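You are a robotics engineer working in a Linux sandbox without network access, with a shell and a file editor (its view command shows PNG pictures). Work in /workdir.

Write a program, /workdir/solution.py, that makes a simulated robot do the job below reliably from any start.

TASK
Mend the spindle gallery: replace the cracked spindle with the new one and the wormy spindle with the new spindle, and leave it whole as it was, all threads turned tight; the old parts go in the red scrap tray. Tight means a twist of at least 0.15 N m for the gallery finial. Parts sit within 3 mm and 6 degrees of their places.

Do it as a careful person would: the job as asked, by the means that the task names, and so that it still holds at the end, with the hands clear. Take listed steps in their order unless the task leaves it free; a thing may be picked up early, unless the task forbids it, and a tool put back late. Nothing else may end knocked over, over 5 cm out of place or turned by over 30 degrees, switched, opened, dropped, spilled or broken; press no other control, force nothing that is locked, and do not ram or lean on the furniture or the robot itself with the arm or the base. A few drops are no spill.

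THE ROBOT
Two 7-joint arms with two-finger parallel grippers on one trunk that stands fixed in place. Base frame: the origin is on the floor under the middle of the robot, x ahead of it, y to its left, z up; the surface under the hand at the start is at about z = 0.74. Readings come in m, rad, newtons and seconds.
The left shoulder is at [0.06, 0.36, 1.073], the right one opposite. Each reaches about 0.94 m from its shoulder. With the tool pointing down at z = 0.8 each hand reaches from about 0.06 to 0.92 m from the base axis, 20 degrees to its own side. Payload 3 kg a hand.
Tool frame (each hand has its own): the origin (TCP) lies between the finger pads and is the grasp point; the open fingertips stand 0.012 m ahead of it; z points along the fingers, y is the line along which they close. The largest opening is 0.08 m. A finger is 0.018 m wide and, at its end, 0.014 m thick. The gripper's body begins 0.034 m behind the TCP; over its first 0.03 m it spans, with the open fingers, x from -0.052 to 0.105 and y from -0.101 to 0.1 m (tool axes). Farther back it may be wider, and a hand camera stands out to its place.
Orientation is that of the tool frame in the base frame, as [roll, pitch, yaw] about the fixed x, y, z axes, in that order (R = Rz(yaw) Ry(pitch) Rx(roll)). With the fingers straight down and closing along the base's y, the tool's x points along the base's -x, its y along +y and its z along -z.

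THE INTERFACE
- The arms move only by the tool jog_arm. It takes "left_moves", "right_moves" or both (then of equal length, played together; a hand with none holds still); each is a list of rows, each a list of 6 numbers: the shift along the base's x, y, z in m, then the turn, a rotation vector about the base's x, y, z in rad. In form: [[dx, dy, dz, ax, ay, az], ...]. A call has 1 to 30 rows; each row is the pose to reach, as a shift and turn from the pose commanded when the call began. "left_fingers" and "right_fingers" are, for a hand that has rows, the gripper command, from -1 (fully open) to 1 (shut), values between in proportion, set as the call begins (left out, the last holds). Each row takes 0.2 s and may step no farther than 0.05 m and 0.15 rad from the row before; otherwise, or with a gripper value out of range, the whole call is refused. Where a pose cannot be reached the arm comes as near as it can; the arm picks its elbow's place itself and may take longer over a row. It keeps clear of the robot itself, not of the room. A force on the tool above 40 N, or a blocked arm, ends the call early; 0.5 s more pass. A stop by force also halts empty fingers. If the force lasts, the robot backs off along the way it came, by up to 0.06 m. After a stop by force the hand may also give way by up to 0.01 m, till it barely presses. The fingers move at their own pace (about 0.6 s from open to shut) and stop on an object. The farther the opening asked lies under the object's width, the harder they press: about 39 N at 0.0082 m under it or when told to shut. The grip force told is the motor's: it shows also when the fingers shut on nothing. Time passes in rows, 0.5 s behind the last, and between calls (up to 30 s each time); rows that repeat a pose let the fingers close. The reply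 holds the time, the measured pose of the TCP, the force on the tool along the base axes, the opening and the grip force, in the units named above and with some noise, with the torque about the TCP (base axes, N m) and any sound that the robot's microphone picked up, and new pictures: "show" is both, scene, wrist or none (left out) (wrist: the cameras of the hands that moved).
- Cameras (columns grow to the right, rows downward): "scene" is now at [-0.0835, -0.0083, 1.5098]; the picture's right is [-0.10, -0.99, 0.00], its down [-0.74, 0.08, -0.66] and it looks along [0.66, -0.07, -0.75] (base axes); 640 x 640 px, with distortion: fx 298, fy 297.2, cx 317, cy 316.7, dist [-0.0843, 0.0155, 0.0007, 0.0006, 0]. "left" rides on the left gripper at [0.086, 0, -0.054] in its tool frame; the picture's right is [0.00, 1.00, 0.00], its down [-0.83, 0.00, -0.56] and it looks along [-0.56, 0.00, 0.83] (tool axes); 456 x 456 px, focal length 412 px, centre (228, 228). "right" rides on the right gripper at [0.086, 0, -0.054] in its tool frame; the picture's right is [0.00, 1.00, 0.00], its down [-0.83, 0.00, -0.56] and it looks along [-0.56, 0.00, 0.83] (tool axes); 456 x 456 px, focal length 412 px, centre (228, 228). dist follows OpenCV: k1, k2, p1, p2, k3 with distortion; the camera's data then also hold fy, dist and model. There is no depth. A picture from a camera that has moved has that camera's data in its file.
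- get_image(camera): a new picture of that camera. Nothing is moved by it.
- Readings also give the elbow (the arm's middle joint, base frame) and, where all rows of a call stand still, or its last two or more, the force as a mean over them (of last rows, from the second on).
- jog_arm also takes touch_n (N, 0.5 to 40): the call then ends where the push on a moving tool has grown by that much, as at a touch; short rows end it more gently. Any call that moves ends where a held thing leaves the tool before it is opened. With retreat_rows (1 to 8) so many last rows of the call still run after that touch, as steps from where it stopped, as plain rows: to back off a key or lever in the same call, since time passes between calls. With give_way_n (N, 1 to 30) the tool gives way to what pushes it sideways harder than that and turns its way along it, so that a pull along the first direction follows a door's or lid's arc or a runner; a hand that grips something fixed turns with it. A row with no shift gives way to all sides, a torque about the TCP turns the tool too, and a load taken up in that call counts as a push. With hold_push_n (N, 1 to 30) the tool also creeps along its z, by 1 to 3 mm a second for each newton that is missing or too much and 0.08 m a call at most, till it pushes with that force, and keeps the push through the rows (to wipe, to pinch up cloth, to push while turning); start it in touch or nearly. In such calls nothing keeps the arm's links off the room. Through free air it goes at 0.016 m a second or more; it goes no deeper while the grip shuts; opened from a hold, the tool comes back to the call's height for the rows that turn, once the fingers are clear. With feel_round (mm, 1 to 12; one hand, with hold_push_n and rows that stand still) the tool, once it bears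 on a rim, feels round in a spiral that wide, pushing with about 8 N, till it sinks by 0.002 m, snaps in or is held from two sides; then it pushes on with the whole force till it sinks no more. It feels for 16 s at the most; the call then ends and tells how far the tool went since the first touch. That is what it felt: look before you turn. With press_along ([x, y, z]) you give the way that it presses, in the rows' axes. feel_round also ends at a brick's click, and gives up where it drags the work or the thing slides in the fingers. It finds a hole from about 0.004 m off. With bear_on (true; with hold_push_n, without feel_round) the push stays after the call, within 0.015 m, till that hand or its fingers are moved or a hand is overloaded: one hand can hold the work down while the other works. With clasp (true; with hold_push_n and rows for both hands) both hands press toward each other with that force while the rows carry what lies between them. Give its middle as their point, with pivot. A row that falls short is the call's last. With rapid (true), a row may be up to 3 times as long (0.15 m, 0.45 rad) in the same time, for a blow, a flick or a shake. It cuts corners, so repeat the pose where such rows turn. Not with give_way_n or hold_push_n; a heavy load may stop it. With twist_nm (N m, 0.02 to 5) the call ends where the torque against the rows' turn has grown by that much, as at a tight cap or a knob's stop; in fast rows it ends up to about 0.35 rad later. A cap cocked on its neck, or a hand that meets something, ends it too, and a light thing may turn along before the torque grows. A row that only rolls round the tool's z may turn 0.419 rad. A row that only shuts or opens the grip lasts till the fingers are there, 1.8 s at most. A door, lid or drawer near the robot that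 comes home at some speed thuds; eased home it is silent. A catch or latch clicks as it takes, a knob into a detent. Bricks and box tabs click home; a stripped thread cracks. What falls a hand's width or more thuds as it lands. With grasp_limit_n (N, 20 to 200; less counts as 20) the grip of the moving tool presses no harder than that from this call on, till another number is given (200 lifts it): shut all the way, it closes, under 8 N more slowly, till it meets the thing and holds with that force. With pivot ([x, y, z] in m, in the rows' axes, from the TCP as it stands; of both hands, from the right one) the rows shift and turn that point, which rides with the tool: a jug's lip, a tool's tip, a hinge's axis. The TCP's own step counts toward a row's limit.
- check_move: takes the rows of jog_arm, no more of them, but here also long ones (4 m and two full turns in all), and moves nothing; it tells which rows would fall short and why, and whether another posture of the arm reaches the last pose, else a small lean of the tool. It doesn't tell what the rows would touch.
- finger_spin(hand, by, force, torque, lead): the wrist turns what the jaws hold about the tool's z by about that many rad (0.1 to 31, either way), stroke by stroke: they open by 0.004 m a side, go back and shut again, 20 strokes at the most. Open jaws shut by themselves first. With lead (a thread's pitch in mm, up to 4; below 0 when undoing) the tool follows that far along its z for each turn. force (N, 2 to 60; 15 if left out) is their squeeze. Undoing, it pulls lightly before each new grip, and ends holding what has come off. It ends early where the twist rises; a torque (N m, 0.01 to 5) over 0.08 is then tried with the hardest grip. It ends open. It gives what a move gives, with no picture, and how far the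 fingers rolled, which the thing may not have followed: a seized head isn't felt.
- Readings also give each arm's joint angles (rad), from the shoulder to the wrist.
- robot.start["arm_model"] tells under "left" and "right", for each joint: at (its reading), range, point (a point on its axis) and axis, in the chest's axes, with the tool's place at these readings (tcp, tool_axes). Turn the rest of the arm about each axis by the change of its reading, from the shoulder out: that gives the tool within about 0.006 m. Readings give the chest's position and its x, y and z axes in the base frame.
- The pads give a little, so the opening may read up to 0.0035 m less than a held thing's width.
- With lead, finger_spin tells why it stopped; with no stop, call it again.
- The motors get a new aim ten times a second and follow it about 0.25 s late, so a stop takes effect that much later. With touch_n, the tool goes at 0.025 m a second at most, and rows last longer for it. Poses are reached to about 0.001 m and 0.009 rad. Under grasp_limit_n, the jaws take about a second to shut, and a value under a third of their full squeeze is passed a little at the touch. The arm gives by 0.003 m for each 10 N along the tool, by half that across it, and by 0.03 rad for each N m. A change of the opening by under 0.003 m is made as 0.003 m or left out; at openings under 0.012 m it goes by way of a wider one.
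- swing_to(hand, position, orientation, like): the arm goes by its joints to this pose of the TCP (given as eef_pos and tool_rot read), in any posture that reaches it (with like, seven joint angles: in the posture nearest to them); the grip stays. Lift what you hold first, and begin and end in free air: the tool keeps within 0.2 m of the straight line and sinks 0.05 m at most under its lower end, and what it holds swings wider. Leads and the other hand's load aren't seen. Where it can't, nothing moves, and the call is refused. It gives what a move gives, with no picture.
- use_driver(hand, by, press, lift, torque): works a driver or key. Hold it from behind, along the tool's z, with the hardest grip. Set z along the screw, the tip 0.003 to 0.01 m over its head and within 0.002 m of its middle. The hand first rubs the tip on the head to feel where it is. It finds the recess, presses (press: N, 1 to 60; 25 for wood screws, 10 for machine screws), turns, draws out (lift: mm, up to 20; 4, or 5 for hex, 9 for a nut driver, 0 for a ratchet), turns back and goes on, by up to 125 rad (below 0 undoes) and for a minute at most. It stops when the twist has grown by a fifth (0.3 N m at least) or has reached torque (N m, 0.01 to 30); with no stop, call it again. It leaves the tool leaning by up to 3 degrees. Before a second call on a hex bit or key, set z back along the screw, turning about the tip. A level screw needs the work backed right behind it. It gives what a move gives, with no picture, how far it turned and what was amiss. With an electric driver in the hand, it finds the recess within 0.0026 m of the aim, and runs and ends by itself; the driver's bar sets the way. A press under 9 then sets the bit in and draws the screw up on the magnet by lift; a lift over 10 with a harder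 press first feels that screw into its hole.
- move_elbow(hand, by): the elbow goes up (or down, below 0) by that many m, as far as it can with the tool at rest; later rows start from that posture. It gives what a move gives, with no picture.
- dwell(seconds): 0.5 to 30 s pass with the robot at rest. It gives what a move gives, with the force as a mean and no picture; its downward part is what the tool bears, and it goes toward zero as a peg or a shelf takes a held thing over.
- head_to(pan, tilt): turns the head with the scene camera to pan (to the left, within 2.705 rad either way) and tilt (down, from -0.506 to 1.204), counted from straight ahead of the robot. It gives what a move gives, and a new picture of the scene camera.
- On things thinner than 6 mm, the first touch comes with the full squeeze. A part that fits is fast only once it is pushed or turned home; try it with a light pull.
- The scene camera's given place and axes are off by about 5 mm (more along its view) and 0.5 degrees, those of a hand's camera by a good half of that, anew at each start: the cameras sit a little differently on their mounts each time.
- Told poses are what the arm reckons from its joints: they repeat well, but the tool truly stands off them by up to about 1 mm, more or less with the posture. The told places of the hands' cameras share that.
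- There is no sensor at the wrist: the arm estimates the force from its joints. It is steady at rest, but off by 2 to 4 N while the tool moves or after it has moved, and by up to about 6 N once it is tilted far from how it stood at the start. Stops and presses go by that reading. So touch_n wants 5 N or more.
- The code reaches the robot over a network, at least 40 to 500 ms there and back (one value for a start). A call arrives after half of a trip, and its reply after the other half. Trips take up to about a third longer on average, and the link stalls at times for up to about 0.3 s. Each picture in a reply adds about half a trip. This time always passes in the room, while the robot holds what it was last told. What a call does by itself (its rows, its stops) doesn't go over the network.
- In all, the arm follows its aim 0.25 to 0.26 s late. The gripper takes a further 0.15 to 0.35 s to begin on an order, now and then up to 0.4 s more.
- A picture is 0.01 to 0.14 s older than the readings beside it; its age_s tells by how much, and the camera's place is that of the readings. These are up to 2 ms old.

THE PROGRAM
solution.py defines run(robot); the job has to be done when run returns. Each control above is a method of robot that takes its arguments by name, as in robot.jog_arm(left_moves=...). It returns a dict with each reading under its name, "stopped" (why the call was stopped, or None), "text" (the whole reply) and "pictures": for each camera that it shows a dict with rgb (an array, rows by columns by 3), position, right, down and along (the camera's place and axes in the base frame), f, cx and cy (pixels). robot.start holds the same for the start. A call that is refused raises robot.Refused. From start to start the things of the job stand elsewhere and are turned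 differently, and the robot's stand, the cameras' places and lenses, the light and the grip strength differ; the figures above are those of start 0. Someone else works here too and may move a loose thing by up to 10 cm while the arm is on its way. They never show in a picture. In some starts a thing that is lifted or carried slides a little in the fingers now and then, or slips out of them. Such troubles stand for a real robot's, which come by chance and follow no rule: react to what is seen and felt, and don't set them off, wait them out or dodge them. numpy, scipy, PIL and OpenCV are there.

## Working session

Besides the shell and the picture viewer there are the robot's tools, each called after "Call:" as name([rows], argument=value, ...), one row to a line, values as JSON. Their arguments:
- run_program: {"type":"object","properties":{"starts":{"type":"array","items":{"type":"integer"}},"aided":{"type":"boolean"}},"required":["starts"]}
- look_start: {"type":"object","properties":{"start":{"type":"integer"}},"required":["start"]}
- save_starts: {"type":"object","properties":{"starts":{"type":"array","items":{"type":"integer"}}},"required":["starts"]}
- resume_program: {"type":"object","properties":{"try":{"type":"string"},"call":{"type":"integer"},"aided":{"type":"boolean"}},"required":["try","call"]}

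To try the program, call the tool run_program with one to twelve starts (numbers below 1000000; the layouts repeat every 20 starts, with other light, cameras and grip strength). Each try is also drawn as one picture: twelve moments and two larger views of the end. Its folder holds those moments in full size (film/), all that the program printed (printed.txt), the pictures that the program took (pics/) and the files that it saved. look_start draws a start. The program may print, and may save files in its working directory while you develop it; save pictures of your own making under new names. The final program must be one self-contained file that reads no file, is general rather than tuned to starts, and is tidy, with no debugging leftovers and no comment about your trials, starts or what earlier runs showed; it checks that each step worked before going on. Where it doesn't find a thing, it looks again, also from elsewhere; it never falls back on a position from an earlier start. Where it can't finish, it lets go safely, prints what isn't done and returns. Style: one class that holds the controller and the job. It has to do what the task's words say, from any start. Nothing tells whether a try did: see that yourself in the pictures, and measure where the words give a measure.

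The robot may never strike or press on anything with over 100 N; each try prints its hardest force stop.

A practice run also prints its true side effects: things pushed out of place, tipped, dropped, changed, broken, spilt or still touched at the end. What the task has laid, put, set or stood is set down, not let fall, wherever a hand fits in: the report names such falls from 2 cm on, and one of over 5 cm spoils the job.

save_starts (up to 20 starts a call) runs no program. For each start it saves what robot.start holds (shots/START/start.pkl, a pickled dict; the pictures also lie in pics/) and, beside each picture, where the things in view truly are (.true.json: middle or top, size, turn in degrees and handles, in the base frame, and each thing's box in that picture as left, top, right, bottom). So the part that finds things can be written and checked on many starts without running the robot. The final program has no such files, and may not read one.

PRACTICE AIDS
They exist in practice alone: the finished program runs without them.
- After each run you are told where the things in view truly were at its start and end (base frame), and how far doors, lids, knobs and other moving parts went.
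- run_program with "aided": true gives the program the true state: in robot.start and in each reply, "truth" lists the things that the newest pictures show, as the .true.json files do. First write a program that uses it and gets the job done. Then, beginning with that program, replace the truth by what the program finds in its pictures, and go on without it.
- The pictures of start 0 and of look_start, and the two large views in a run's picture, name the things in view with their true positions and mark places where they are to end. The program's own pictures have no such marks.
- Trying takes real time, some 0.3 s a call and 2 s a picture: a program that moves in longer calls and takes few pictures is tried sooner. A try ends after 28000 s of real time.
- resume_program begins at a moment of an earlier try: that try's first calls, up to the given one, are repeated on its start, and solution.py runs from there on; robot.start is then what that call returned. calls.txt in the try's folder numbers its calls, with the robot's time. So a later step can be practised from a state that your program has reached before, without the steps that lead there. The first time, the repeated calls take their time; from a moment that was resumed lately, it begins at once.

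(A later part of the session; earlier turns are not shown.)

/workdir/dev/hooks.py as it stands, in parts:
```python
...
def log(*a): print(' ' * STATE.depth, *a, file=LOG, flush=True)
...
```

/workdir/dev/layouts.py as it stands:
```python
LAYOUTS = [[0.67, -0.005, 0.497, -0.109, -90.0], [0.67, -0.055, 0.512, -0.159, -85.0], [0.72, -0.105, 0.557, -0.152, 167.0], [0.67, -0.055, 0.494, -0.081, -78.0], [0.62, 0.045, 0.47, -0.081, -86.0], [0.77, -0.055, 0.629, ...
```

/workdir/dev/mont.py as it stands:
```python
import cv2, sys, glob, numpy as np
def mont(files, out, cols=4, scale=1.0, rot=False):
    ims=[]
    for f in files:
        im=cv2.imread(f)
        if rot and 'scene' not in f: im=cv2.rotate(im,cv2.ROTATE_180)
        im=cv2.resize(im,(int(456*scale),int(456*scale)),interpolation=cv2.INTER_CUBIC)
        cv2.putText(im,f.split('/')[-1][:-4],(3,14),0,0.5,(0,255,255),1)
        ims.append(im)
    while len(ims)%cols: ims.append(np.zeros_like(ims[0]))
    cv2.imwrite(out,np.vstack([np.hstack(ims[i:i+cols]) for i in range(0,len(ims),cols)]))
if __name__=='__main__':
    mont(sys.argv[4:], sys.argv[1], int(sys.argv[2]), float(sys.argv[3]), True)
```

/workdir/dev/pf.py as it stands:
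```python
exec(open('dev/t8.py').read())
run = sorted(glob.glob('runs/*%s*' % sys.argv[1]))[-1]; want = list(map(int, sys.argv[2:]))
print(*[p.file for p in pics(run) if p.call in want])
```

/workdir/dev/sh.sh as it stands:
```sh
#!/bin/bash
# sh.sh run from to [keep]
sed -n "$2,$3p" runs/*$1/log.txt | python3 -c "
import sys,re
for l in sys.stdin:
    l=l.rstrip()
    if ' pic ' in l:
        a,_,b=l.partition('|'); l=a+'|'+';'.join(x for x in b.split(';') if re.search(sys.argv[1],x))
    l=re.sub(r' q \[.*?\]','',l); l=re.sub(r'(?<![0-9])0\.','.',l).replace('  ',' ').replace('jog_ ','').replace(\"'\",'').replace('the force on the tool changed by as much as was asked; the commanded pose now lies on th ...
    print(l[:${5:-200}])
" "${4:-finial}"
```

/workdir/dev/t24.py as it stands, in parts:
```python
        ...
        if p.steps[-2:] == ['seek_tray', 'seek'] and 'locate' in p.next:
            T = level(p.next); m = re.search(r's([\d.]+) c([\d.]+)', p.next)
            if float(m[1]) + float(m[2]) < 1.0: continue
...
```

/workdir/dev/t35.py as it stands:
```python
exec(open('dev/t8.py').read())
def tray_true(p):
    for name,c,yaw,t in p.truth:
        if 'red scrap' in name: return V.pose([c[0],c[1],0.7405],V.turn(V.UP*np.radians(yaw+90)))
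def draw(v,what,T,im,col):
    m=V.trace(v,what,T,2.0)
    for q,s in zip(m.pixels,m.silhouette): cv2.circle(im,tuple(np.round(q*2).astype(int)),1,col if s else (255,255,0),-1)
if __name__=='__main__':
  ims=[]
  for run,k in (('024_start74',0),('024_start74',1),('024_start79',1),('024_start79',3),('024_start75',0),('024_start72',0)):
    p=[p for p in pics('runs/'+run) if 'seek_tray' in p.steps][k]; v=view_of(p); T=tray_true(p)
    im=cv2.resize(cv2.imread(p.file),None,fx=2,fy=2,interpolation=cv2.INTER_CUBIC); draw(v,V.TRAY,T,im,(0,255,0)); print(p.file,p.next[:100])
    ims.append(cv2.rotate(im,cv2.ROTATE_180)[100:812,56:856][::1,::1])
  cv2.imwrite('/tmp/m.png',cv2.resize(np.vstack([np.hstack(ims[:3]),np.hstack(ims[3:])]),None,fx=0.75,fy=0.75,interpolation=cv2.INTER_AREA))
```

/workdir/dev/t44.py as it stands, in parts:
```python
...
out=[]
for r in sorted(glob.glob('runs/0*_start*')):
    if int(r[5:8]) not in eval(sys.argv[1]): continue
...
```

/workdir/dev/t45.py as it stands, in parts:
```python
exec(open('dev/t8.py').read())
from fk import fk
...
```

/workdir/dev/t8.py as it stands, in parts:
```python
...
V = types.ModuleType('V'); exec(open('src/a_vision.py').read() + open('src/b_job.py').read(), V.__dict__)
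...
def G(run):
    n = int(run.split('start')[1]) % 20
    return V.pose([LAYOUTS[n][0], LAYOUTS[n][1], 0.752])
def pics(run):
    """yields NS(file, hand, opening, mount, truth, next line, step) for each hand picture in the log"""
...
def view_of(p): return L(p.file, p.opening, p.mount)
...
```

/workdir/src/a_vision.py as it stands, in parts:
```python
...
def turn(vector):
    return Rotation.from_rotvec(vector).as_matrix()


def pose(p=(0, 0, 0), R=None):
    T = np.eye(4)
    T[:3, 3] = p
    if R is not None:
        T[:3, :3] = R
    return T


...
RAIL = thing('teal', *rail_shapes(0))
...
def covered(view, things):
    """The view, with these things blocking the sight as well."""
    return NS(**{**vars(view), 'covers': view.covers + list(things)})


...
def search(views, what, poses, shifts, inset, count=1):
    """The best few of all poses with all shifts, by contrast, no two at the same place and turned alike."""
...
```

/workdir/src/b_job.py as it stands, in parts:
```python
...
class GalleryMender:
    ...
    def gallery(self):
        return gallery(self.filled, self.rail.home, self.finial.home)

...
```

```bash
cd /workdir && n=$(grep -n "> refit_rail" runs/037_start110/log.txt | head -1 | cut -d: -f1); echo $n; dev/sh.sh 037_start110 $((n)) $((n+50)) 'rail' 240;  n=$(grep -n "XX" runs/037_start112/log.txt | head -1 | cut -d: -f1); echo; dev/sh.sh 037_start112 $((n-45)) $((n+3)) 'rail' 240
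```

```text
683
 > refit_rail
 > lower_rail
  > hold right top rail
   #315 700.1s r n5 -> [.6209, -.5272, .884] [3.14, .295, -1.576] F [-1.6, 1.2, -1.8] Tz -.01 o .034 30.1
   #316 705.1s r n22 -> [.5776, -.0043, .9163] [-3.14, .295, -1.576] F [-1.3, .4, -2.6] Tz -.02 o .034 30.0
   #317 706.0s r n1 -> [.5759, .0211, .9171] [3.142, .295, -1.578] F [-2.8, .6, -.6] Tz -.11 o .034 30.0
   #318 pic right | top rail [.576, -.005, .916] y-90 t0
  > measure_load right ns
  #319 708.1s r n4 {touch_n: 20} -> [.5762, .021, .9475] [3.142, .295, -1.578] F [-2.1, 3.4, -3.5] Tz .13 o .034 30.4
 > refit_rail
 > lower_rail
  > hold right top rail
   #320 709.4s r n2 -> [.5757, .0213, .9172] [3.141, .288, -1.567] F [-2.6, 1.0, -.9] Tz -.08 o .034 30.1
   #321 pic right | top rail [.576, -.005, .916] y-90 t0
  > measure_load right ns
  #322 711.5s r n4 {touch_n: 20} -> [.5764, .0206, .948] [-3.14, .288, -1.567] F [-2.2, 1.8, -2.2] Tz -.1 o .034 30.5
 > refit_rail
 > lower_rail
  > hold right top rail
   #323 712.6s r n2 -> [.575, .0207, .9174] [-3.14, .298, -1.576] F [-3.8, 1.6, .0] Tz -.01 o .034 29.6
   #324 pic right | top rail [.575, -.006, .916] y-90 t0
  > measure_load right ns
  #325 714.6s r n4 {touch_n: 20} -> [.575, .0209, .9468] [-3.142, .297, -1.576] F [-2.9, .4, -2.4] Tz -.04 o .034 29.8
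 > refit_rail
 > lower_rail
  > hold right top rail
   #326 715.7s r n2 -> [.5757, .0204, .9175] [-3.134, .297, -1.573] F [-2.6, 2.2, .5] Tz .11 o .034 29.8
   #327 pic right | top rail [.576, -.006, .917] y-90 t1
  > measure_load right ns
  #328 717.8s r n4 {touch_n: 20} -> [.5759, .0197, .9476] [-3.134, .297, -1.573] F [-1.9, .6, -2.5] Tz -.05 o .034 29.5
 > refit_rail
 > lower_rail
  > hold right top rail
   #329 718.8s r n2 -> [.576, .021, .9175] [-3.142, .29, -1.574] F [-1.9, .3, -1.7] Tz .01 o .034 30.0
   #330 pic right | top rail [.576, -.005, .917] y-90 t0
  > measure_load right ns
  #331 720.8s r n4 {touch_n: 20} -> [.5755, .0211, .9473] [-3.142, .29, -1.574] F [-3.4, 1.1, -1.7] Tz -.07 o .034 30.1
 > refit_rail
 > lower_rail
  > hold right top rail
   #332 721.8s r n2 -> [.5765, .0202, .9178] [-3.142, .29, -1.574] F [-1.6, .5, .4] Tz .06 o .034 29.9
   #333 pic right | top rail [.576, -.006, .917] y-90 t0
  > measure_load right ns
  #334 723.9s r n4 {touch_n: 20} -> [.576, .02, .9478] [-3.142, .29, -1.574] F [-.1, -.4, -.7] Tz .09 o .034 30.0
 > refit_rail
 > lower_rail
  > hold right top rail
   #335 725.1s r n2 -> [.5767, .0201, .9169] [-3.136, .295, -1.566] F [-2.7, .5, -3.0] Tz -.04 o .034 29.4
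   #336 pic right | top rail [.577, -.006, .916] y-90 t0
  > measure_load right ns
  #337 727.2s r n4 {touch_n: 20} -> [.576, .0202, .948] [-3.136, .295, -1.566] F [-.9, 2.0, -.7] Tz -.02 o .034 29.4

    fit teal <[ .6705 -.1048 .7527] h.1 t.1> s.92 c.69
    fit teal <[ .6706 -.1048 .7527] h.1 t.1> s.92 c.69
    fit teal <[ .6705 -.1048 .7527] h.1 t.1> s.92 c.69
    fit teal <[ .6706 -.1048 .7527] h.1 t.1> s.92 c.69
    fit teal <[ .6705 -.1048 .7527] h.1 t.1> s.92 c.69
  < measure_base <[ .6705 -.1048 .7527] h.1 t.1>
   fit wood <[ .6705 -.0528 .7748] h.1 t.3> s.96 c.86
   fit wood <[ .6704 -.0026 .7745] h.1 t.2> s.97 c.89
 < {-102: .000/0/True, -52: .000/0/True, 52: .000/0/True, 102: .000/0/True}
 > park left
   #286 647.9s l n13 -> [.4204, .4093, 1.1011] [-3.135, .003, -3.138] F [-.3, -3.5, -2.8] Tz -.23 o .0799 .2
 > refit_rail
 > lower_rail
  > hold right top rail
   #287 650.1s r n5 -> [.6693, -.6557, .8882] [3.138, .002, -1.569] F [.2, .2, -1.7] Tz -.11 o .0338 41.6
   #288 655.2s r n22 -> [.6273, -.129, .9196] [3.14, .0, -1.569] F [-1.4, -.5, -1.5] Tz -.03 o .0338 41.1
   #289 656.1s r n1 -> [.6258, -.1048, .9206] [-3.138, .0, -1.571] F [-.6, .2, -1.6] Tz -.11 o .0338 40.9
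   #290 pic right | top rail [.625, -.104, .917] y-90 t0
  > measure_load right ns
    fit teal <[ .6257 -.1042 .9164] h-.0 t.2> s.23 c.10
    fit teal <[ .626 -.0969 .9253] h-.2 t1.5> s.34 c.50
    fit teal <[ .6261 -.1045 .9253] h-.2 t1.4> s.36 c.48
    fit teal <[ .6262 -.0893 .9259] h-.2 t1.6> s.32 c.53
    fit teal <[ .6261 -.0964 .9251] h-.2 t1.1> s.33 c.49
    fit teal <[ .6262 -.0995 .9253] h-.2 t1.1> s.35 c.48
    fit teal <[ .6261 -.1006 .925 ] h-.2 t1.1> s.38 c.49
    fit teal <[ .626 -.102  .9247] h-.3 t1.2> s.39 c.48
    fit teal <[ .6261 -.1042 .925 ] h-.3 t1.2> s.38 c.49
    fit teal <[ .6261 -.1064 .9249] h-.2 t1.2> s.41 c.48
    fit teal <[ .626 -.1081 .9247] h-.2 t.9> s.41 c.49
    fit teal <[ .6261 -.1101 .9249] h-.2 t1.1> s.40 c.50
    fit teal <[ .626 -.1123 .9248] h-.2 t1.0> s.38 c.50
  < load <[ .6258 -.1048 .9176] h-.0 t.2> tcp in part [.  .  .003] lean .000
  > lay_aside right
   #291 662.3s r n22 -> [.6694, -.6298, .8921] [-3.138, .002, -1.567] F [-.1, .2, -1.1] Tz .05 o .0338 41.0
   #292 663.4s r n2 -> [.6715, -.6549, .8906] [3.138, .0, -1.567] F [-.3, .0, -.8] Tz .14 o .0338 40.3
   #293 665.0s r n4 -> [.6717, -.6557, .7906] [3.138, .0, -1.567] F [-.7, -.5, -.3] Tz .06 o .0338 41.2
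  > set_down right <[ .6717 -.6548 .7507] h-89.9 t180.0>
   > come_down right <[ .6717 -.6548 .7657] h-89.9 t180.0> .0350
    #294 666.5s r n2 {touch_n: 7} -> [.6719, -.6541, .774] [-3.138, .0, -1.567] F [.8, -.9, .3] Tz .01 o .0338 40.9
    #295 670.0s r n22 {touch_n: 6} -> [.6718, -.6545, .7522] [-3.138, .0, -1.576] F [.6, -.4, .0] Tz -.09 o .0338 40.9 !! stopped in row 14 (right hand): touch rows line, as far along as the tool got
   < come_down True
   > release right
    #296 671.1s r n1 {right_fingers: -.17500000000000004} -> [.6718, -.6544, .7522] [-3.14, .0, -1.576] F [.6, -.3, .0] Tz -.1 o .0467 .1
   #297 672.5s r n4 -> [.6719, -.6551, .8018] [-3.14, .0, -1.576] F [.7, .4, -2.4] Tz .12 o .0467 .1
  XX lower_rail the top rail was not to be seen in the right hand
  #298 674.5s r n4 {touch_n: 20} -> [.6713, -.6548, .8316] [-3.14, .0, -1.576] F [.0, -.3, -2.2] Tz -.1 o .0467 .0
 > refit_rail
 > lower_rail
```

```bash
cd /workdir && f=$(python3 dev/pf.py 037_start112 290); g=$(python3 dev/pf.py 037_start110 318); h=$(python3 dev/pf.py 037_start118 $(grep -A8 "> lower_rail" runs/037_start118/log.txt | grep -o "#[0-9]* pic" | head -1 | tr -dc 0-9)); n=$(grep -n "XX" runs/037_start115/log.txt | head -1 | cut -d: -f1); dev/sh.sh 037_start115 $((n-30)) $((n+25)) 'rail|base' 200; echo $f $g $h; python3 dev/mont.py /tmp/m.png 3 1.0 $f $g $h
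```

```text
    fit teal <[ .6737 -.0517 .9142] h.4 t.4> s.71 c.88
    fit teal <[ .6737 -.0532 .9142] h.4 t.4> s.79 c.89
    fit teal <[ .6737 -.0554 .9142] h.4 t.4> s.70 c.89
    fit teal <[ .6737 -.0569 .9141] h.4 t.4> s.68 c.89
    fit teal <[ .6738 -.0598 .9141] h.4 t.4> s.67 c.89
    fit teal <[ .6738 -.0607 .9141] h.4 t.4> s.69 c.89
  < load <[ .6737 -.0532 .9142] h.4 t.4> tcp in part [ .001 -.0014 .0064] lean .001
   #292 701.1s r n2 -> [.7211, -.0568, .9228] [-3.136, -.005, -1.569] F [-2.2, -.3, -1.8] Tz -.14 o .034 37.4
   #293 pic right | top rail [.722, -.058, .917] y-90 t1; base [.719, -.055, .817] y-90 t0
  > measure_load right ns
    fit teal <[ .7206 -.0562 .9164] h.3 t.4> s.82 c1.00
    fit teal <[ .7206 -.0562 .9164] h.3 t.4> s.82 c1.00
    fit teal <[ .7205 -.0495 .9164] h.3 t.4> s.67 c1.00
    fit teal <[ .7205 -.0443 .9163] h.3 t.4> s.62 c1.00
    fit teal <[ .7205 -.0477 .9164] h.3 t.4> s.65 c1.00
    fit teal <[ .7205 -.0496 .9164] h.3 t.4> s.67 c1.00
    fit teal <[ .7205 -.0519 .9164] h.3 t.4> s.69 c1.00
    fit teal <[ .7205 -.0542 .9164] h.3 t.4> s.70 c1.00
    fit teal <[ .7206 -.0562 .9164] h.3 t.4> s.82 c1.00
    fit teal <[ .7206 -.0579 .9164] h.3 t.4> s.73 c1.00
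    fit teal <[ .7206 -.0598 .9164] h.3 t.4> s.72 c1.00
    fit teal <[ .7206 -.0618 .9164] h.3 t.4> s.71 c1.00
    fit teal <[ .7206 -.0642 .9164] h.3 t.4> s.70 c1.00
  < load <[ .7206 -.0562 .9164] h.3 t.4> tcp in part [ .0006 -.0006 .0064] lean .001
  > measure_base [2]
    fit teal <[ .7189 -.0544 .7519] h.2 t.0> s.22 c.30
    fit teal <[ .722 -.0557 .7515] h.2 t.0> s.17 c.03
    fit teal <[ .7185 -.0551 .7518] h.2 t.0> s.24 c.25
    fit teal <[ .7186 -.0529 .7518] h.3 t.0> s.19 c.43
    fit teal <[ .7211 -.0573 .7518] h.2 t.0> s.19 c.05
  XX measure_base the gallery is not to be seen where it stood
  #294 705.2s r n4 {touch_n: 20} -> [.7205, -.0569, .9527] [-3.136, -.005, -1.568] F [-1.6, -.1, -2.7] Tz -.21 o .034 37.5
 > refit_rail
 > lower_rail
  > hold right top rail
   #295 706.5s r n3 -> [.6762, -.0559, .9231] [3.138, .003, -1.569] F [-.6, -.1, -1.2] Tz -.19 o .034 37.0
   #296 pic right | top rail [.677, -.057, .918] y-90 t0; base [.719, -.055, .817] y-90 t0
  > measure_load right ns
    fit teal <[ .6756 -.0557 .9171] h.3 t.4> s.80 c.92
    fit teal <[ .6756 -.0557 .9171] h.3 t.4> s.80 c.92
    fit teal <[ .6757 -.0601 .9171] h.3 t.4> s.70 c.92
    fit teal <[ .6756 -.0485 .9171] h.3 t.4> s.67 c.92
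    fit teal <[ .6756 -.0479 .9171] h.3 t.4> s.65 c.89
    fit teal <[ .6756 -.0491 .9171] h.3 t.4> s.66 c.90
    fit teal <[ .6756 -.0516 .9171] h.3 t.4> s.67 c.91
    fit teal <[ .6756 -.0537 .9171] h.3 t.4> s.67 c.91
    fit teal <[ .6756 -.0557 .9171] h.3 t.4> s.79 c.92
    fit teal <[ .6757 -.057  .9171] h.3 t.4> s.70 c.91
    fit teal <[ .6757 -.0592 .9171] h.3 t.4> s.66 c.91
    fit teal <[ .6757 -.0623 .917 ] h.3 t.4> s.66 c.91
    fit teal <[ .6757 -.0632 .9171] h.3 t.4> s.69 c.91
  < load <[ .6756 -.0557 .9171] h.3 t.4> tcp in part [ .0005 -.0002 .006 ] lean .001
   #297 708.3s r n2 -> [.7206, -.0561, .9226] [-3.14, .002, -1.576] F [-2.1, -.5, -1.3] Tz -.1 o .034 37.0
   #298 pic right | top rail [.721, -.057, .917] y-90 t0; base [.719, -.055, .817] y-90 t0
  > measure_load right ns
    fit teal <[ .7198 -.0555 .9161] h-.2 t.1> s.80 c1.00
runs/037_start112/pics/327_right.png runs/037_start110/pics/354_right.png runs/037_start118/pics/327_right.png
```

View /tmp/m.png

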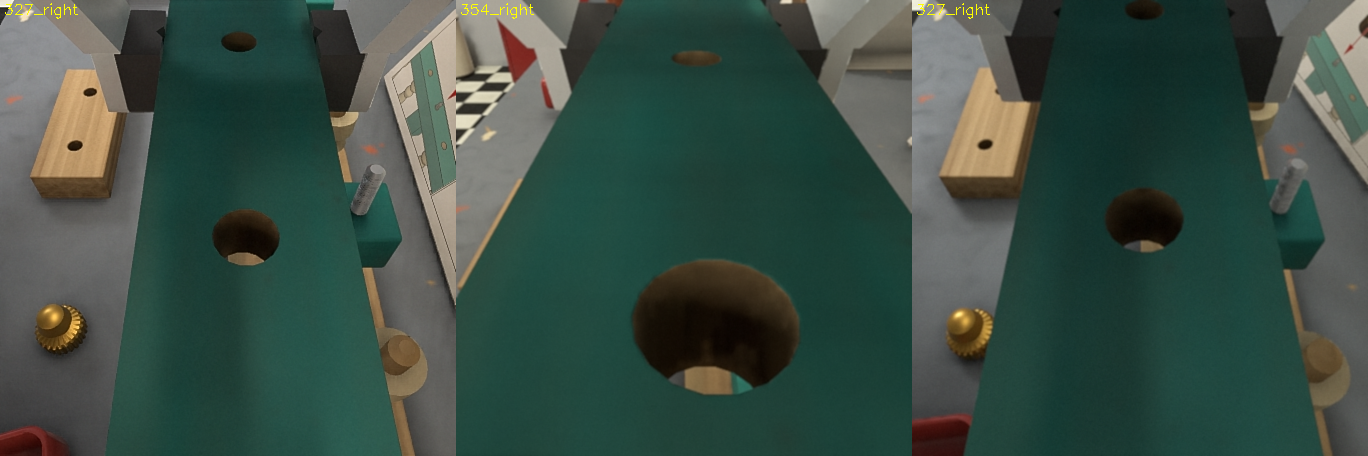

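```bash
cd /workdir && cat > dev/t46.py <<'E'
exec(open('dev/t35.py').read().split("if __name__")[0])
ims=[]
def show(p,items):
    v=view_of(p); im=cv2.resize(cv2.imread(p.file),None,fx=2,fy=2,interpolation=cv2.INTER_CUBIC)
    for what,T,cov in items: draw(V.covered(v,cov),what,T,im,(0,0,255))
    ims.append(im); print(p.file,p.mount,p.opening,v.focal, json.load(open(p.file[:-3]+'json')).get('age_s'))
import json
P={p.call:p for p in pics('runs/037_start112')}
show(P[290],[(V.RAIL,V.pose([.6257,-.1042,.9164]),[])])
P={p.call:p for p in pics('runs/037_start115')}
B=V.pose([.7189,-.0544,.7519],V.turn(V.UP*0.003))
for c,T in ((291,V.pose([.6737,-.0532,.9142],V.turn(V.UP*0.007))),(293,V.pose([.7206,-.0562,.9164],V.turn(V.UP*0.005)))):
    show(P[c],[(V.gallery(V.SLOTS,False,False),B,[(V.RAIL.solids,T)])])
cv2.imwrite('/tmp/m.png',cv2.resize(np.hstack(ims),None,fx=0.7,fy=0.7,interpolation=cv2.INTER_AREA))
E
python3 dev/t46.py; grep "< mount" runs/037_start11[25]/log.txt | cut -c1-200
```

```text
runs/037_start112/pics/327_right.png [ 0.0033  0.0002 -0.0024 -0.0014 -0.0057  0.0036] 0.0338 [411.6 411.6] 0.043
runs/037_start115/pics/327_right.png [ 0.0004 -0.0002  0.0025 -0.0063  0.0068 -0.0075] 0.034 [411.6 411.6] 0.124
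runs/037_start115/pics/329_right.png [ 0.0004 -0.0002  0.0025 -0.0063  0.0068 -0.0075] 0.034 [411.6 411.6] 0.122
runs/037_start112/log.txt:  < mount [-0.0014 -0.002   0.0008  0.0055 -0.0031 -0.0017] <[ 0.6713 -0.1048  0.7526] h0.2 t0.0>
runs/037_start112/log.txt:  < mount [ 0.0033  0.0002 -0.0024 -0.0014 -0.0057  0.0036] <[ 0.6684 -0.1047  0.7521] h0.1 t0.0>
runs/037_start115/log.txt:  < mount [-0.0011 -0.0029 -0.0095  0.0008 -0.0008 -0.0001] <[ 0.7202 -0.0556  0.7518] h0.1 t0.0>
runs/037_start115/log.txt:  < mount [ 0.0004 -0.0002  0.0025 -0.0063  0.0068 -0.0075] <[ 0.7183 -0.0528  0.7515] h0.1 t0.0>
```

View /tmp/m.png

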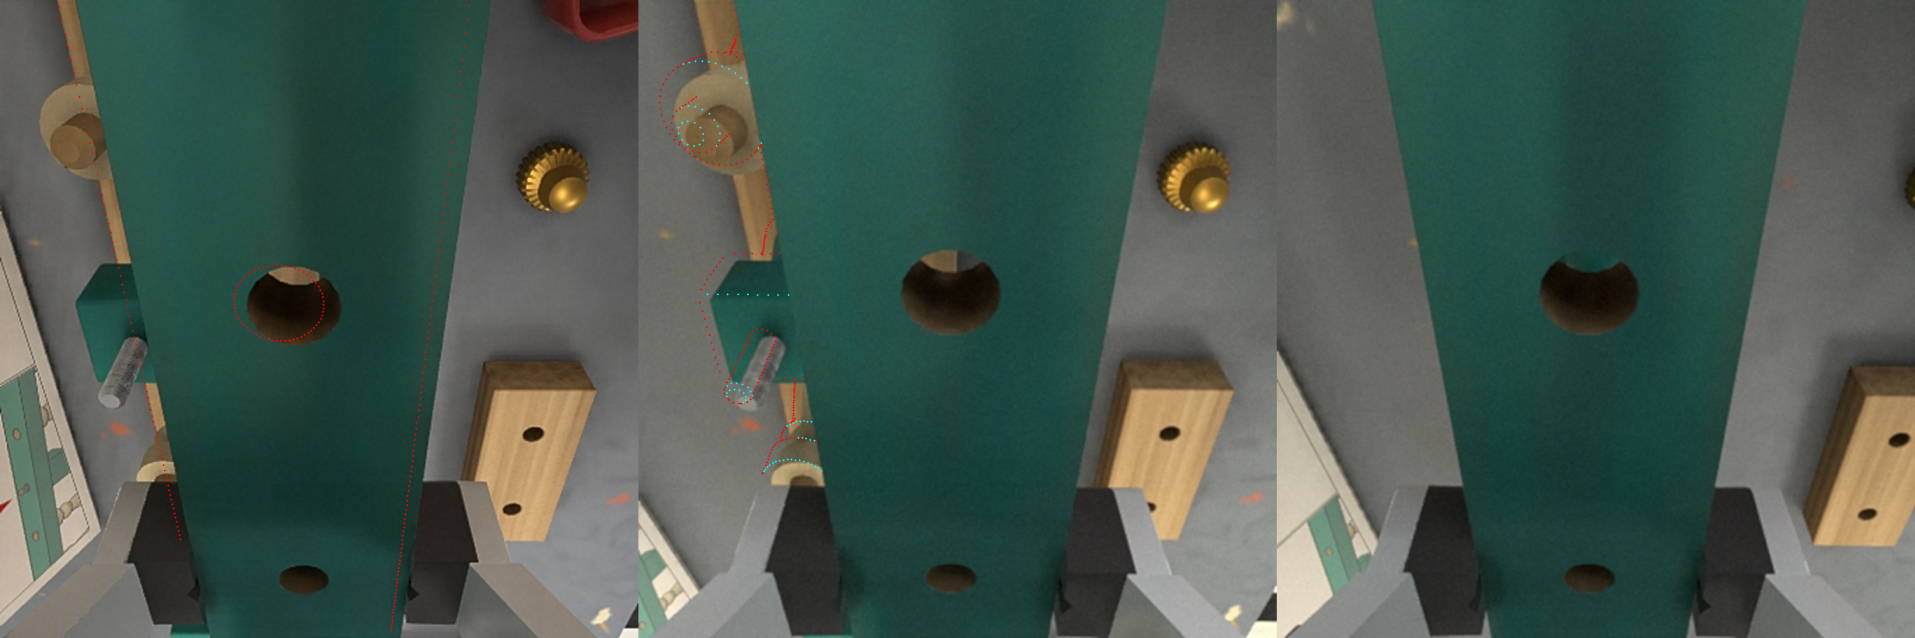

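```bash
cd /workdir && cat > dev/t47.py <<'E'
exec(open('dev/t8.py').read())
import json
for r in sorted(glob.glob('runs/0*_start*')):
    if int(r[5:8]) not in eval(sys.argv[1]): continue
    try: t=open(r+'/log.txt').read().split('\n')
    except: continue
    g=G(r)[:3,3]; out=[]
    for i,l in enumerate(t):
        m=re.search(r'< mount \[(.*?)\] <\[(.*?)\]',l)
        if m:
            s=[re.search(r' s([\d.]+)',x)[1] for x in t[i-2:i] if 'fit' in x]
            out.append('m%s b%s s%s'%((np.array(m[1].split(),float)*1e3).round(1),((np.array(m[2].split(),float)-g)*1e3).round(1),max(s)))
    ages=[json.load(open(f)).get('age_s',0) for f in glob.glob(r+'/pics/*_right.json')]
    print(r[5:],' | '.join(out).replace('  ',' ').replace('  ',' '),'age %.2f'%np.median(ages))
E
python3 dev/t47.py "(31,34,37)"
```

```text
031_start61 m[ 0.3 -1.3 2.8 -2.6 4.8 -3.3] b[-0.4 0.1 0.4] s0.85 | m[-0.8 0.4 3.7 1.9 1.3 -2.7] b[ 0. -0.9 0.1] s0.88 age 0.11
031_start82 m[ 3.1 0.1 -2.4 -3.4 2.2 1.8] b[0. 0.6 0.3] s0.93 | m[-0.8 -0.1 -1.1 -5.6 0.3 -1.3] b[-1.5 -0.7 0.1] s0.88 age 0.03
031_start83 m[ 1.4 -0.1 6.3 2.1 -0.9 2.6] b[ 0.3 1.6 -0.3] s0.86 | m[ 0.1 -2. -2.3 5.1 -3.6 3.1] b[ 0.7 -1.3 0.6] s0.83 age 0.04
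031_start84 m[0.8 1.2 5.4 0.9 3.5 2. ] b[-0.8 0.4 0.4] s0.92 | m[-2.5 1.3 -1.6 -3.4 3.3 -6.3] b[ 0.1 -1.3 -0.2] s0.90 age 0.10
031_start85 m[ 0.6 -1.3 0.6 -2.7 -1.4 2.8] b[ 0.9 1. -0.3] s0.90 | m[ 1.8 1.8 0.5 -2.6 4.4 1.4] b[-1.3 0.6 0.1] s0.91 age 0.03
031_start86 m[ 2.5 2.7 5.3 0.9 0.7 -5.8] b[-1. 0.7 0.4] s0.90 | m[ 0.9 0.7 -2.6 -5. 0.2 2.2] b[1.1 0.3 0.7] s0.86 age 0.03
031_start87 m[-1.6 -0.4 -1.1 1.2 -3.6 2.3] b[-0.5 0.7 1. ] s0.91 | m[-1.1 2.8 -0.5 -1.3 1.8 0.2] b[ 0.4 -1.1 0.2] s0.89 age 0.04
031_start88 m[ 0.7 -1.8 -3.7 -4. 1.5 0.6] b[-0.2 -0.3 0.6] s0.89 | m[-0.1 0. -2.2 -2.9 -4.6 0. ] b[1. 1.1 0.3] s0.89 age 0.04
031_start89 m[ 1.7 -1.2 -4.2 0.9 1.9 -1.8] b[1.1 0.6 0.6] s0.85 | m[ 0.4 -0.5 -3. -1.7 0.4 0. ] b[-1.5 0.9 0.3] s0.89 age 0.12
031_start90 m[ 3. -3.6 0.8 -2.1 3.5 -0.3] b[0. 0.1 0.6] s0.85 | m[ 1. -1.3 -1.1 0.7 0.2 -0.1] b[0.7 0.9 0.6] s0.88 age 0.09
031_start91 m[ 4.5 3.6 6.7 -2.4 -0.2 -0.6] b[-0.7 0.3 0.3] s0.90 | m[-0.2 -0.3 1.7 2.5 3.5 2.2] b[1.8 0.8 0.5] s0.83 age 0.11
034_start100 m[-1.4 2. 2.5 -3.4 2. 3. ] b[ 0.9 -0.3 0.2] s0.87 | m[ 0.1 0.2 -1.9 0.6 -3.5 -1.2] b[0. 1.3 0.1] s0.85 age 0.04
034_start101 m[-0.7 -0.5 -0.2 1.1 3.3 5. ] b[0. 0.8 0.3] s0.82 | m[ 3. -1.2 3. -1.5 -0.4 4.9] b[ 0.2 -0.3 -0.3] s0.77 age 0.10
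034_start102 m[ 0.3 1.6 0.7 -6.2 0.2 -0.9] b[-0.4 0.8 0.1] s0.93 | m[-0.7 0.9 2.5 -0.3 3.7 -1.4] b[ 1.3 -0.3 1.4] s0.87 age 0.04
034_start105 m[-1.5 -1. 4.2 -0.8 1.7 -0.5] b[-0.5 1.4 0.5] s0.90 | m[ 0.9 -1.2 -1. -0.8 -0.8 1.7] b[ 0.4 -0.2 0.1] s0.90 age 0.04
034_start92 m[ 2. -3.2 -2.7 1.5 1.7 -2. ] b[ 0.3 -0.8 0.5] s0.87 | m[ 0.3 -1.9 -3.6 0.7 2.5 1.7] b[0.5 1.8 0.6] s0.88 age 0.04
034_start93 m[ 3.3 -0.6 1.2 5.7 3.4 0.8] b[1.1 0.9 0.6] s0.90 | m[ 0.1 -0.2 0.5 -3.1 2.4 1.6] b[-1.5 -0.3 1. ] s0.89 age 0.03
034_start94 m[-0.4 -0.6 -2. 1.4 5.1 -1.6] b[0.8 1. 0.4] s0.88 | m[ 0.5 -1.3 4.5 1. -2.8 -0. ] b[-0.8 -0.1 -0.3] s0.90 age 0.03
034_start95 m[ 0.4 -0.3 2.7 -2.6 1.4 0.9] b[ 1.1 0.5 -0.1] s0.83 | m[-0.6 0.8 -6. 2. 4.1 -0.3] b[-0.5 0.8 0.4] s0.87 age 0.09
034_start96 m[-0.4 -2.5 2. -3.3 6.1 1.5] b[ 0.4 -1.2 0.1] s0.89 | m[ 0.1 -3. 0.8 -3.1 1.9 -1.4] b[0.6 0.8 0. ] s0.89 age 0.03
034_start97 m[-0.5 5.1 -0.6 7.1 -1.9 -5.3] b[ 1.5 -0.6 -0.3] s0.77 | m[ 1.9 0.4 5.2 -3.5 1.1 -5.7] b[-0.8 -0.2 0.5] s0.88 age 0.12
034_start98 m[-1.8 3.2 2.2 -2.5 2.8 5.6] b[1.3 2.4 0.6] s0.86 | m[ 1.6 0.3 8.5 -1.2 0.7 -6.4] b[-0.5 -0.9 0.1] s0.90 age 0.04
034_start99 m[-0.2 -0.3 4.8 -5.4 5. 4.2] b[ 0.6 -0.5 0.7] s0.88 | m[-2.8 -0.9 0.4 -3.1 -1.6 -3.2] b[-1.2 0. 0.6] s0.88 age 0.03
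037_start108 m[-0.7 2.5 -4.5 4.8 -2. 0.6] b[0.5 1.8 0. ] s0.91 | m[-2.7 -3.1 4.1 -0.4 -5.9 -2.7] b[-1.2 -1. -0.3] s0.89 age 0.03
037_start109 m[ 1.2 -1.5 5.5 -7.1 -0.1 1.3] b[-0.4 -0.5 0.2] s0.92 | m[ 2.2 4. -4.3 1.4 1.9 6.2] b[2.1 1. 1. ] s0.90 age 0.04
037_start110 m[ 1.7 -0. 0.3 -2.8 -0.6 -2.2] b[0.3 0. 0.3] s0.88 | m[ 1.7 1.5 2.5 -1.5 1.4 -2.8] b[-0.6 0.9 -0.1] s0.83 age 0.04
037_start111 m[-0.6 -3.9 0.7 -7.6 -3.5 0.8] b[-0.3 1.9 0.2] s0.83 | m[ 0.9 0.2 4.2 -2.6 5.7 -0.6] b[-0.3 -1.7 -0.2] s0.88 age 0.13
037_start112 m[-1.4 -2. 0.8 5.5 -3.1 -1.7] b[1.3 0.2 0.6] s0.92 | m[ 3.3 0.2 -2.4 -1.4 -5.7 3.6] b[-1.6 0.3 0.1] s0.91 age 0.04
037_start114 m[ 1.7 -3.5 -2.6 0.6 -1.3 -1.6] b[ 1. -0.2 0. ] s0.91 | m[-0.7 0.4 -0.5 -0.3 0.4 -3.6] b[-0.9 0.8 0.4] s0.90 age 0.03
037_start115 m[-1.1 -2.9 -9.5 0.8 -0.8 -0.1] b[ 0.2 -0.6 -0.2] s0.89 | m[ 0.4 -0.2 2.5 -6.3 6.8 -7.5] b[-1.7 2.2 -0.5] s0.70 age 0.11
037_start116 m[ 0.6 -0.7 1.3 1.3 6.4 4.7] b[ 1.2 0.2 -0.6] s0.88 | m[ 0.1 1.7 -0.4 -4. 4.3 -4.2] b[-1.3 0. 0.5] s0.91 age 0.04
037_start118 m[-2.3 2.5 3.3 1.4 3. 0.5] b[-0.6 0.6 0.7] s0.90 | m[ 0.3 0.3 6. -4.6 4.8 -3.9] b[0.3 0.4 0.1] s0.82 age 0.03
037_start125 m[-3.7 2.4 -0.3 -7.6 2.8 -5.2] b[0.3 0.5 0.3] s0.88 | m[-1. -0.7 -1.3 -3.5 2.2 -0.8] b[-1. -0.2 0.2] s0.85 age 0.03
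```

```bash
cd /workdir && for f in runs/03[147]_start*/log.txt; do echo -n "${f:5:12} "; grep -A400 "> lower_rail" $f | grep -m2 "< load" | sed 's/.*tcp in part//' | tr '\n' ' '; echo; done; n=$(grep -n "> calibrate right" runs/037_start112/log.txt | cut -d: -f1); dev/sh.sh 037_start112 $n $((n+45)) 'base' 200
```

```text
031_start61/  [-0.0001 -0.0003  0.0029] lean 0.000  [-0.0001 -0.0004  0.0033] lean 0.001 
031_start82/  [0.0008 0.0008 0.007 ] lean -0.001  [0.0003 0.0005 0.0061] lean -0.001 
031_start83/  [ 0.0006 -0.0003  0.0031] lean 0.000  [0.001  0.0003 0.0034] lean 0.001 
031_start84/  [-0.0004 -0.0001  0.0079] lean 0.000  [-0.0003  0.0008  0.008 ] lean 0.000 
031_start85/  [0.0011 0.0074 0.0086] lean 0.001  [0.0014 0.0016 0.0096] lean 0.001 
031_start86/  [-0.0008  0.0003  0.0069] lean -0.000  [-0.0012  0.0003  0.0074] lean -0.000 
031_start87/  [0.0002 0.0009 0.0011] lean 0.000  [0.0002 0.0014 0.0011] lean 0.001 
031_start88/  [-0.0005  0.0001  0.0037] lean -0.000  [-0.0004  0.0004  0.004 ] lean -0.000 
031_start89/  [ 0.0004  0.0028 -0.0018] lean -0.000  [ 0.0009 -0.0023  0.0063] lean -0.000 
031_start90/  [-0.0001  0.0005  0.0037] lean -0.000  [-0.0005  0.0009  0.0041] lean -0.000 
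031_start91/  [-0.0013  0.0008  0.0118] lean -0.001  [-0.0012 -0.0003  0.0115] lean -0.000 
034_start100  [0.0004 0.0005 0.0024] lean 0.000  [0.0009 0.0004 0.0028] lean 0.000 
034_start101  [-0.0002 -0.001   0.0025] lean 0.000  [-0.0001  0.      0.0031] lean 0.000 
034_start102  [-0.0004  0.0003  0.003 ] lean 0.000  [-0.0004  0.0001  0.0031] lean 0.001 
034_start105  [-0.0003  0.      0.0016] lean -0.000  [-0.0006  0.0007  0.0016] lean 0.000 
034_start92/  [ 0.0003 -0.0005  0.0033] lean 0.000  [-0.0002 -0.0002  0.0035] lean 0.000 
034_start93/  [-0.      0.0042 -0.0008] lean 0.000  [0.0006 0.0002 0.0025] lean 0.000 
034_start94/  [-0.0001  0.003   0.0014] lean -0.000  [0.0009 0.0002 0.0052] lean 0.000 
034_start95/  [0.0001 0.0002 0.0028] lean 0.000  [ 0.0002 -0.0001  0.003 ] lean 0.000 
034_start96/  [0.0002 0.0014 0.0036] lean -0.000  [0.0003 0.0008 0.0041] lean -0.001 
034_start97/  [ 0.0008 -0.0001  0.0031] lean 0.000  [0.0008 0.     0.0034] lean 0.001 
034_start98/  [ 0.0001 -0.0041  0.0053] lean 0.000  [0.0003 0.0003 0.008 ] lean 0.000 
034_start99/  [ 0.0004 -0.0006  0.0043] lean 0.000  [ 0.0013 -0.0001  0.0011] lean 0.000 
037_start108  [ 0.0002  0.0002 -0.0002] lean 0.000  [ 0.001  -0.001   0.0031] lean 0.000 
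037_start109  [-0.0003 -0.0008  0.002 ] lean -0.000  [-0.0007 -0.0006  0.002 ] lean -0.000 
037_start110 
037_start111  [0.     0.     0.0031] lean -0.000  [-0.0002 -0.0006  0.0033] lean -0.000 
037_start112  [0.    0.    0.003] lean 0.000  [0.0002 0.0063 0.0048] lean -0.001 
037_start114  [ 0.0002 -0.0065 -0.0022] lean -0.000  [ 0.0011 -0.0017  0.0044] lean -0.000 
037_start115  [ 0.001  -0.0014  0.0064] lean 0.001  [ 0.0006 -0.0006  0.0064] lean 0.001 
037_start116  [ 0.0009 -0.0086  0.0139] lean 0.001  [ 0.0008 -0.      0.0141] lean 0.001 
037_start118  [-0.0005 -0.0018  0.0012] lean -0.000  [-0.0008 -0.0011  0.0023] lean -0.000 
037_start125  [ 0.0007 -0.0001  0.0028] lean 0.000  [0.0007 0.0004 0.0035] lean 0.000 
 > calibrate right [5]
   #39 72.4s r n8 -> [.4663, -.106, 1.0915] [-3.138, .199, -3.138] F [-.1, .2, -1.3] Tz .03 o .0801 .0
   #40 pic right | base [.67, -.105, .817] y-90 t0
  < locate <[ .6665 -.1057 .7527] h.4 t.0> s.71 c.42
   #41 74.8s r n5 -> [.5548, -.1068, .9461] [3.138, .496, -3.133] F [-1.8, -.6, -.9] Tz -.15 o .0801 .1
   #42 pic right | base [.67, -.105, .817] y-90 t0
   #43 78.1s r n11 -> [.6663, -.1055, .9513] [-3.142, .005, 1.967] F [-1.6, -.9, -1.4] Tz .2 o .0801 .0
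   #44 pic right | base [.67, -.105, .817] y-90 t0
   #45 81.7s r n13 -> [.6662, -.1057, .9515] [3.141, -.002, -2.74] F [-.6, .2, -1.0] Tz .01 o .0801 .0
   #46 pic right | base [.67, -.105, .817] y-90 t0
   #47 85.5s r n13 -> [.6663, -.1054, .9514] [-3.14, .002, -1.171] F [.7, .2, -.9] Tz -.07 o .0801 .0
   #48 pic right | base [.67, -.105, .817] y-90 t0
   #49 89.2s r n13 -> [.6664, -.1061, .9515] [-3.141, -.003, .396] F [-1.3, -1.0, -1.2] Tz -.09 o .0801 .1
   #50 pic right | base [.67, -.105, .817] y-90 t0
   fit teal <[ .6684 -.1049 .7524] h-.0 t.1> s.52 c.63
  > feel_height right
   #51 93.4s r n1 {right_fingers: .7} -> [.6674, -.1063, .9523] [-3.141, -.003, .396] F [-1.5, -1.1, -1.8] Tz .05 o .0119 .1
   #52 98.6s r n22 -> [.6678, -.1634, .9443] [3.14, .005, -2.29] F [-.9, 1.1, -.9] Tz -.11 o .0119 .1
   #53 100.8s r n7 -> [.6687, -.1818, .9432] [-3.142, -.001, 3.142] F [-1.3, .8, -1.6] Tz -.07 o .0119 .1
   #54 101.9s r n2 -> [.6682, -.1825, .9003] [-3.141, -.002, -3.138] F [-.4, .5, -.5] Tz .07 o .0119 .0
   #55 106.0s r n21 {touch_n: 6} -> [.6685, -.1817, .8881] [-3.141, -.002, 3.136] F [-.7, .2, -.2] Tz .03 o .0119 .3 !! stopped in row 17 (right hand): touch rows line, as far along as the tool got
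   #56 107.3s r n2 -> [.6683, -.1821, .9281] [-3.141, -.002, 3.136] F [.5, -.2, -1.7] Tz -.03 o .0119 .1
   #57 109.0s r n1 {right_fingers: -1.0} -> [.6684, -.182, .9282] [-3.141, -.002, 3.136] F [.4, -.3, -2.1] Tz .0 o .0801 .1
  < feel_height .7521
   fit teal <[ .6684 -.1047 .7521] h.1 t.1> s.91 c.65
   fit teal <[ .6684 -.1047 .7521] h.1 t.1> s.91 c.65
 < mount [ .0033 .0002 -.0024 -.0014 -.0057 .0036] <[ .6684 -.1047 .7521] h.1 t.0>
 > seek_tray right
  > seek right scrap tray red <[ .5071 -.2596 .74 ] h17.6 t.0> [-1.5708 -1.309 -1.0472 -.7854 -.5236 -.2618 .   .2618 .5236 .7854 1.0472 1.309 ]
   #58 111.9s r n1 -> [.6682, -.1818, .9418] [-3.141, -.002, 3.136] F [-.7, 1.0, -2.0] Tz -.11 o .0801 .0
   #59 114.0s r n7 -> [.429, -.2588, 1.0284] [3.14, -.142, -3.14] F [.4, 1.3, -1.7] Tz .0 o .0801 .0
   #60 pic right | base [.67, -.105, .817] y-90 t0
  < locate <[ .5022 -.2664 .7401] h15.9 t.0> s.80 c.98
  < seek <[ .5022 -.2664 .7401] h15.9 t.0>
 < scrap []
 > look_round right [ .5484 -.1049 .7401]
  > park right
   #61 116.6s r n5 -> [.419, -.4104, 1.1004] [3.138, -.005, 3.141] F [.0, .4, -1.1] Tz -.07 o .0801 .0
   #62 118.2s swin r n0 {position: [.42, -.41, 1.1], orientation: [3.141592653589793, .0, 3.141592653589793], like: [.6, -.75, -.6, 2.55, -.45, 1.27, .3]} -> [.4195, -.4098, 1.1001] [3.14, -.002, 3.14
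   #63 119.1s r n1 {right_fingers: -1.0} -> [.4195, -.4099, 1.1001] [3.138, .0, 3.14] F [-.8, .2, .6] Tz -.04 o .0801 .1
   #64 122.5s r n13 -> [.539, -.2437, 1.0475] [-3.14, .0, -1.637] F [-1.0, -1.1, -.1] Tz -.09 o .0801 .1
   #65 pic right | base [.67, -.105, .817] y-90 t0
   #66 126.2s r n13 -> [.5447, -.1043, 1.0795] [-3.135, -.445, 3.136] F [-.7, .9, -1.7] Tz .03 o .0801 .0
   #67 pic right | base [.67, -.105, .817] y-90 t0
   #68 128.2s r n5 -> [.3818, -.1049, 1.0316] [3.14, .103, -3.137] F [.8, -.5, -2.5] Tz -.04 o .0801 .0
   #69 pic right | base [.67, -.105, .817] y-90 t0
```

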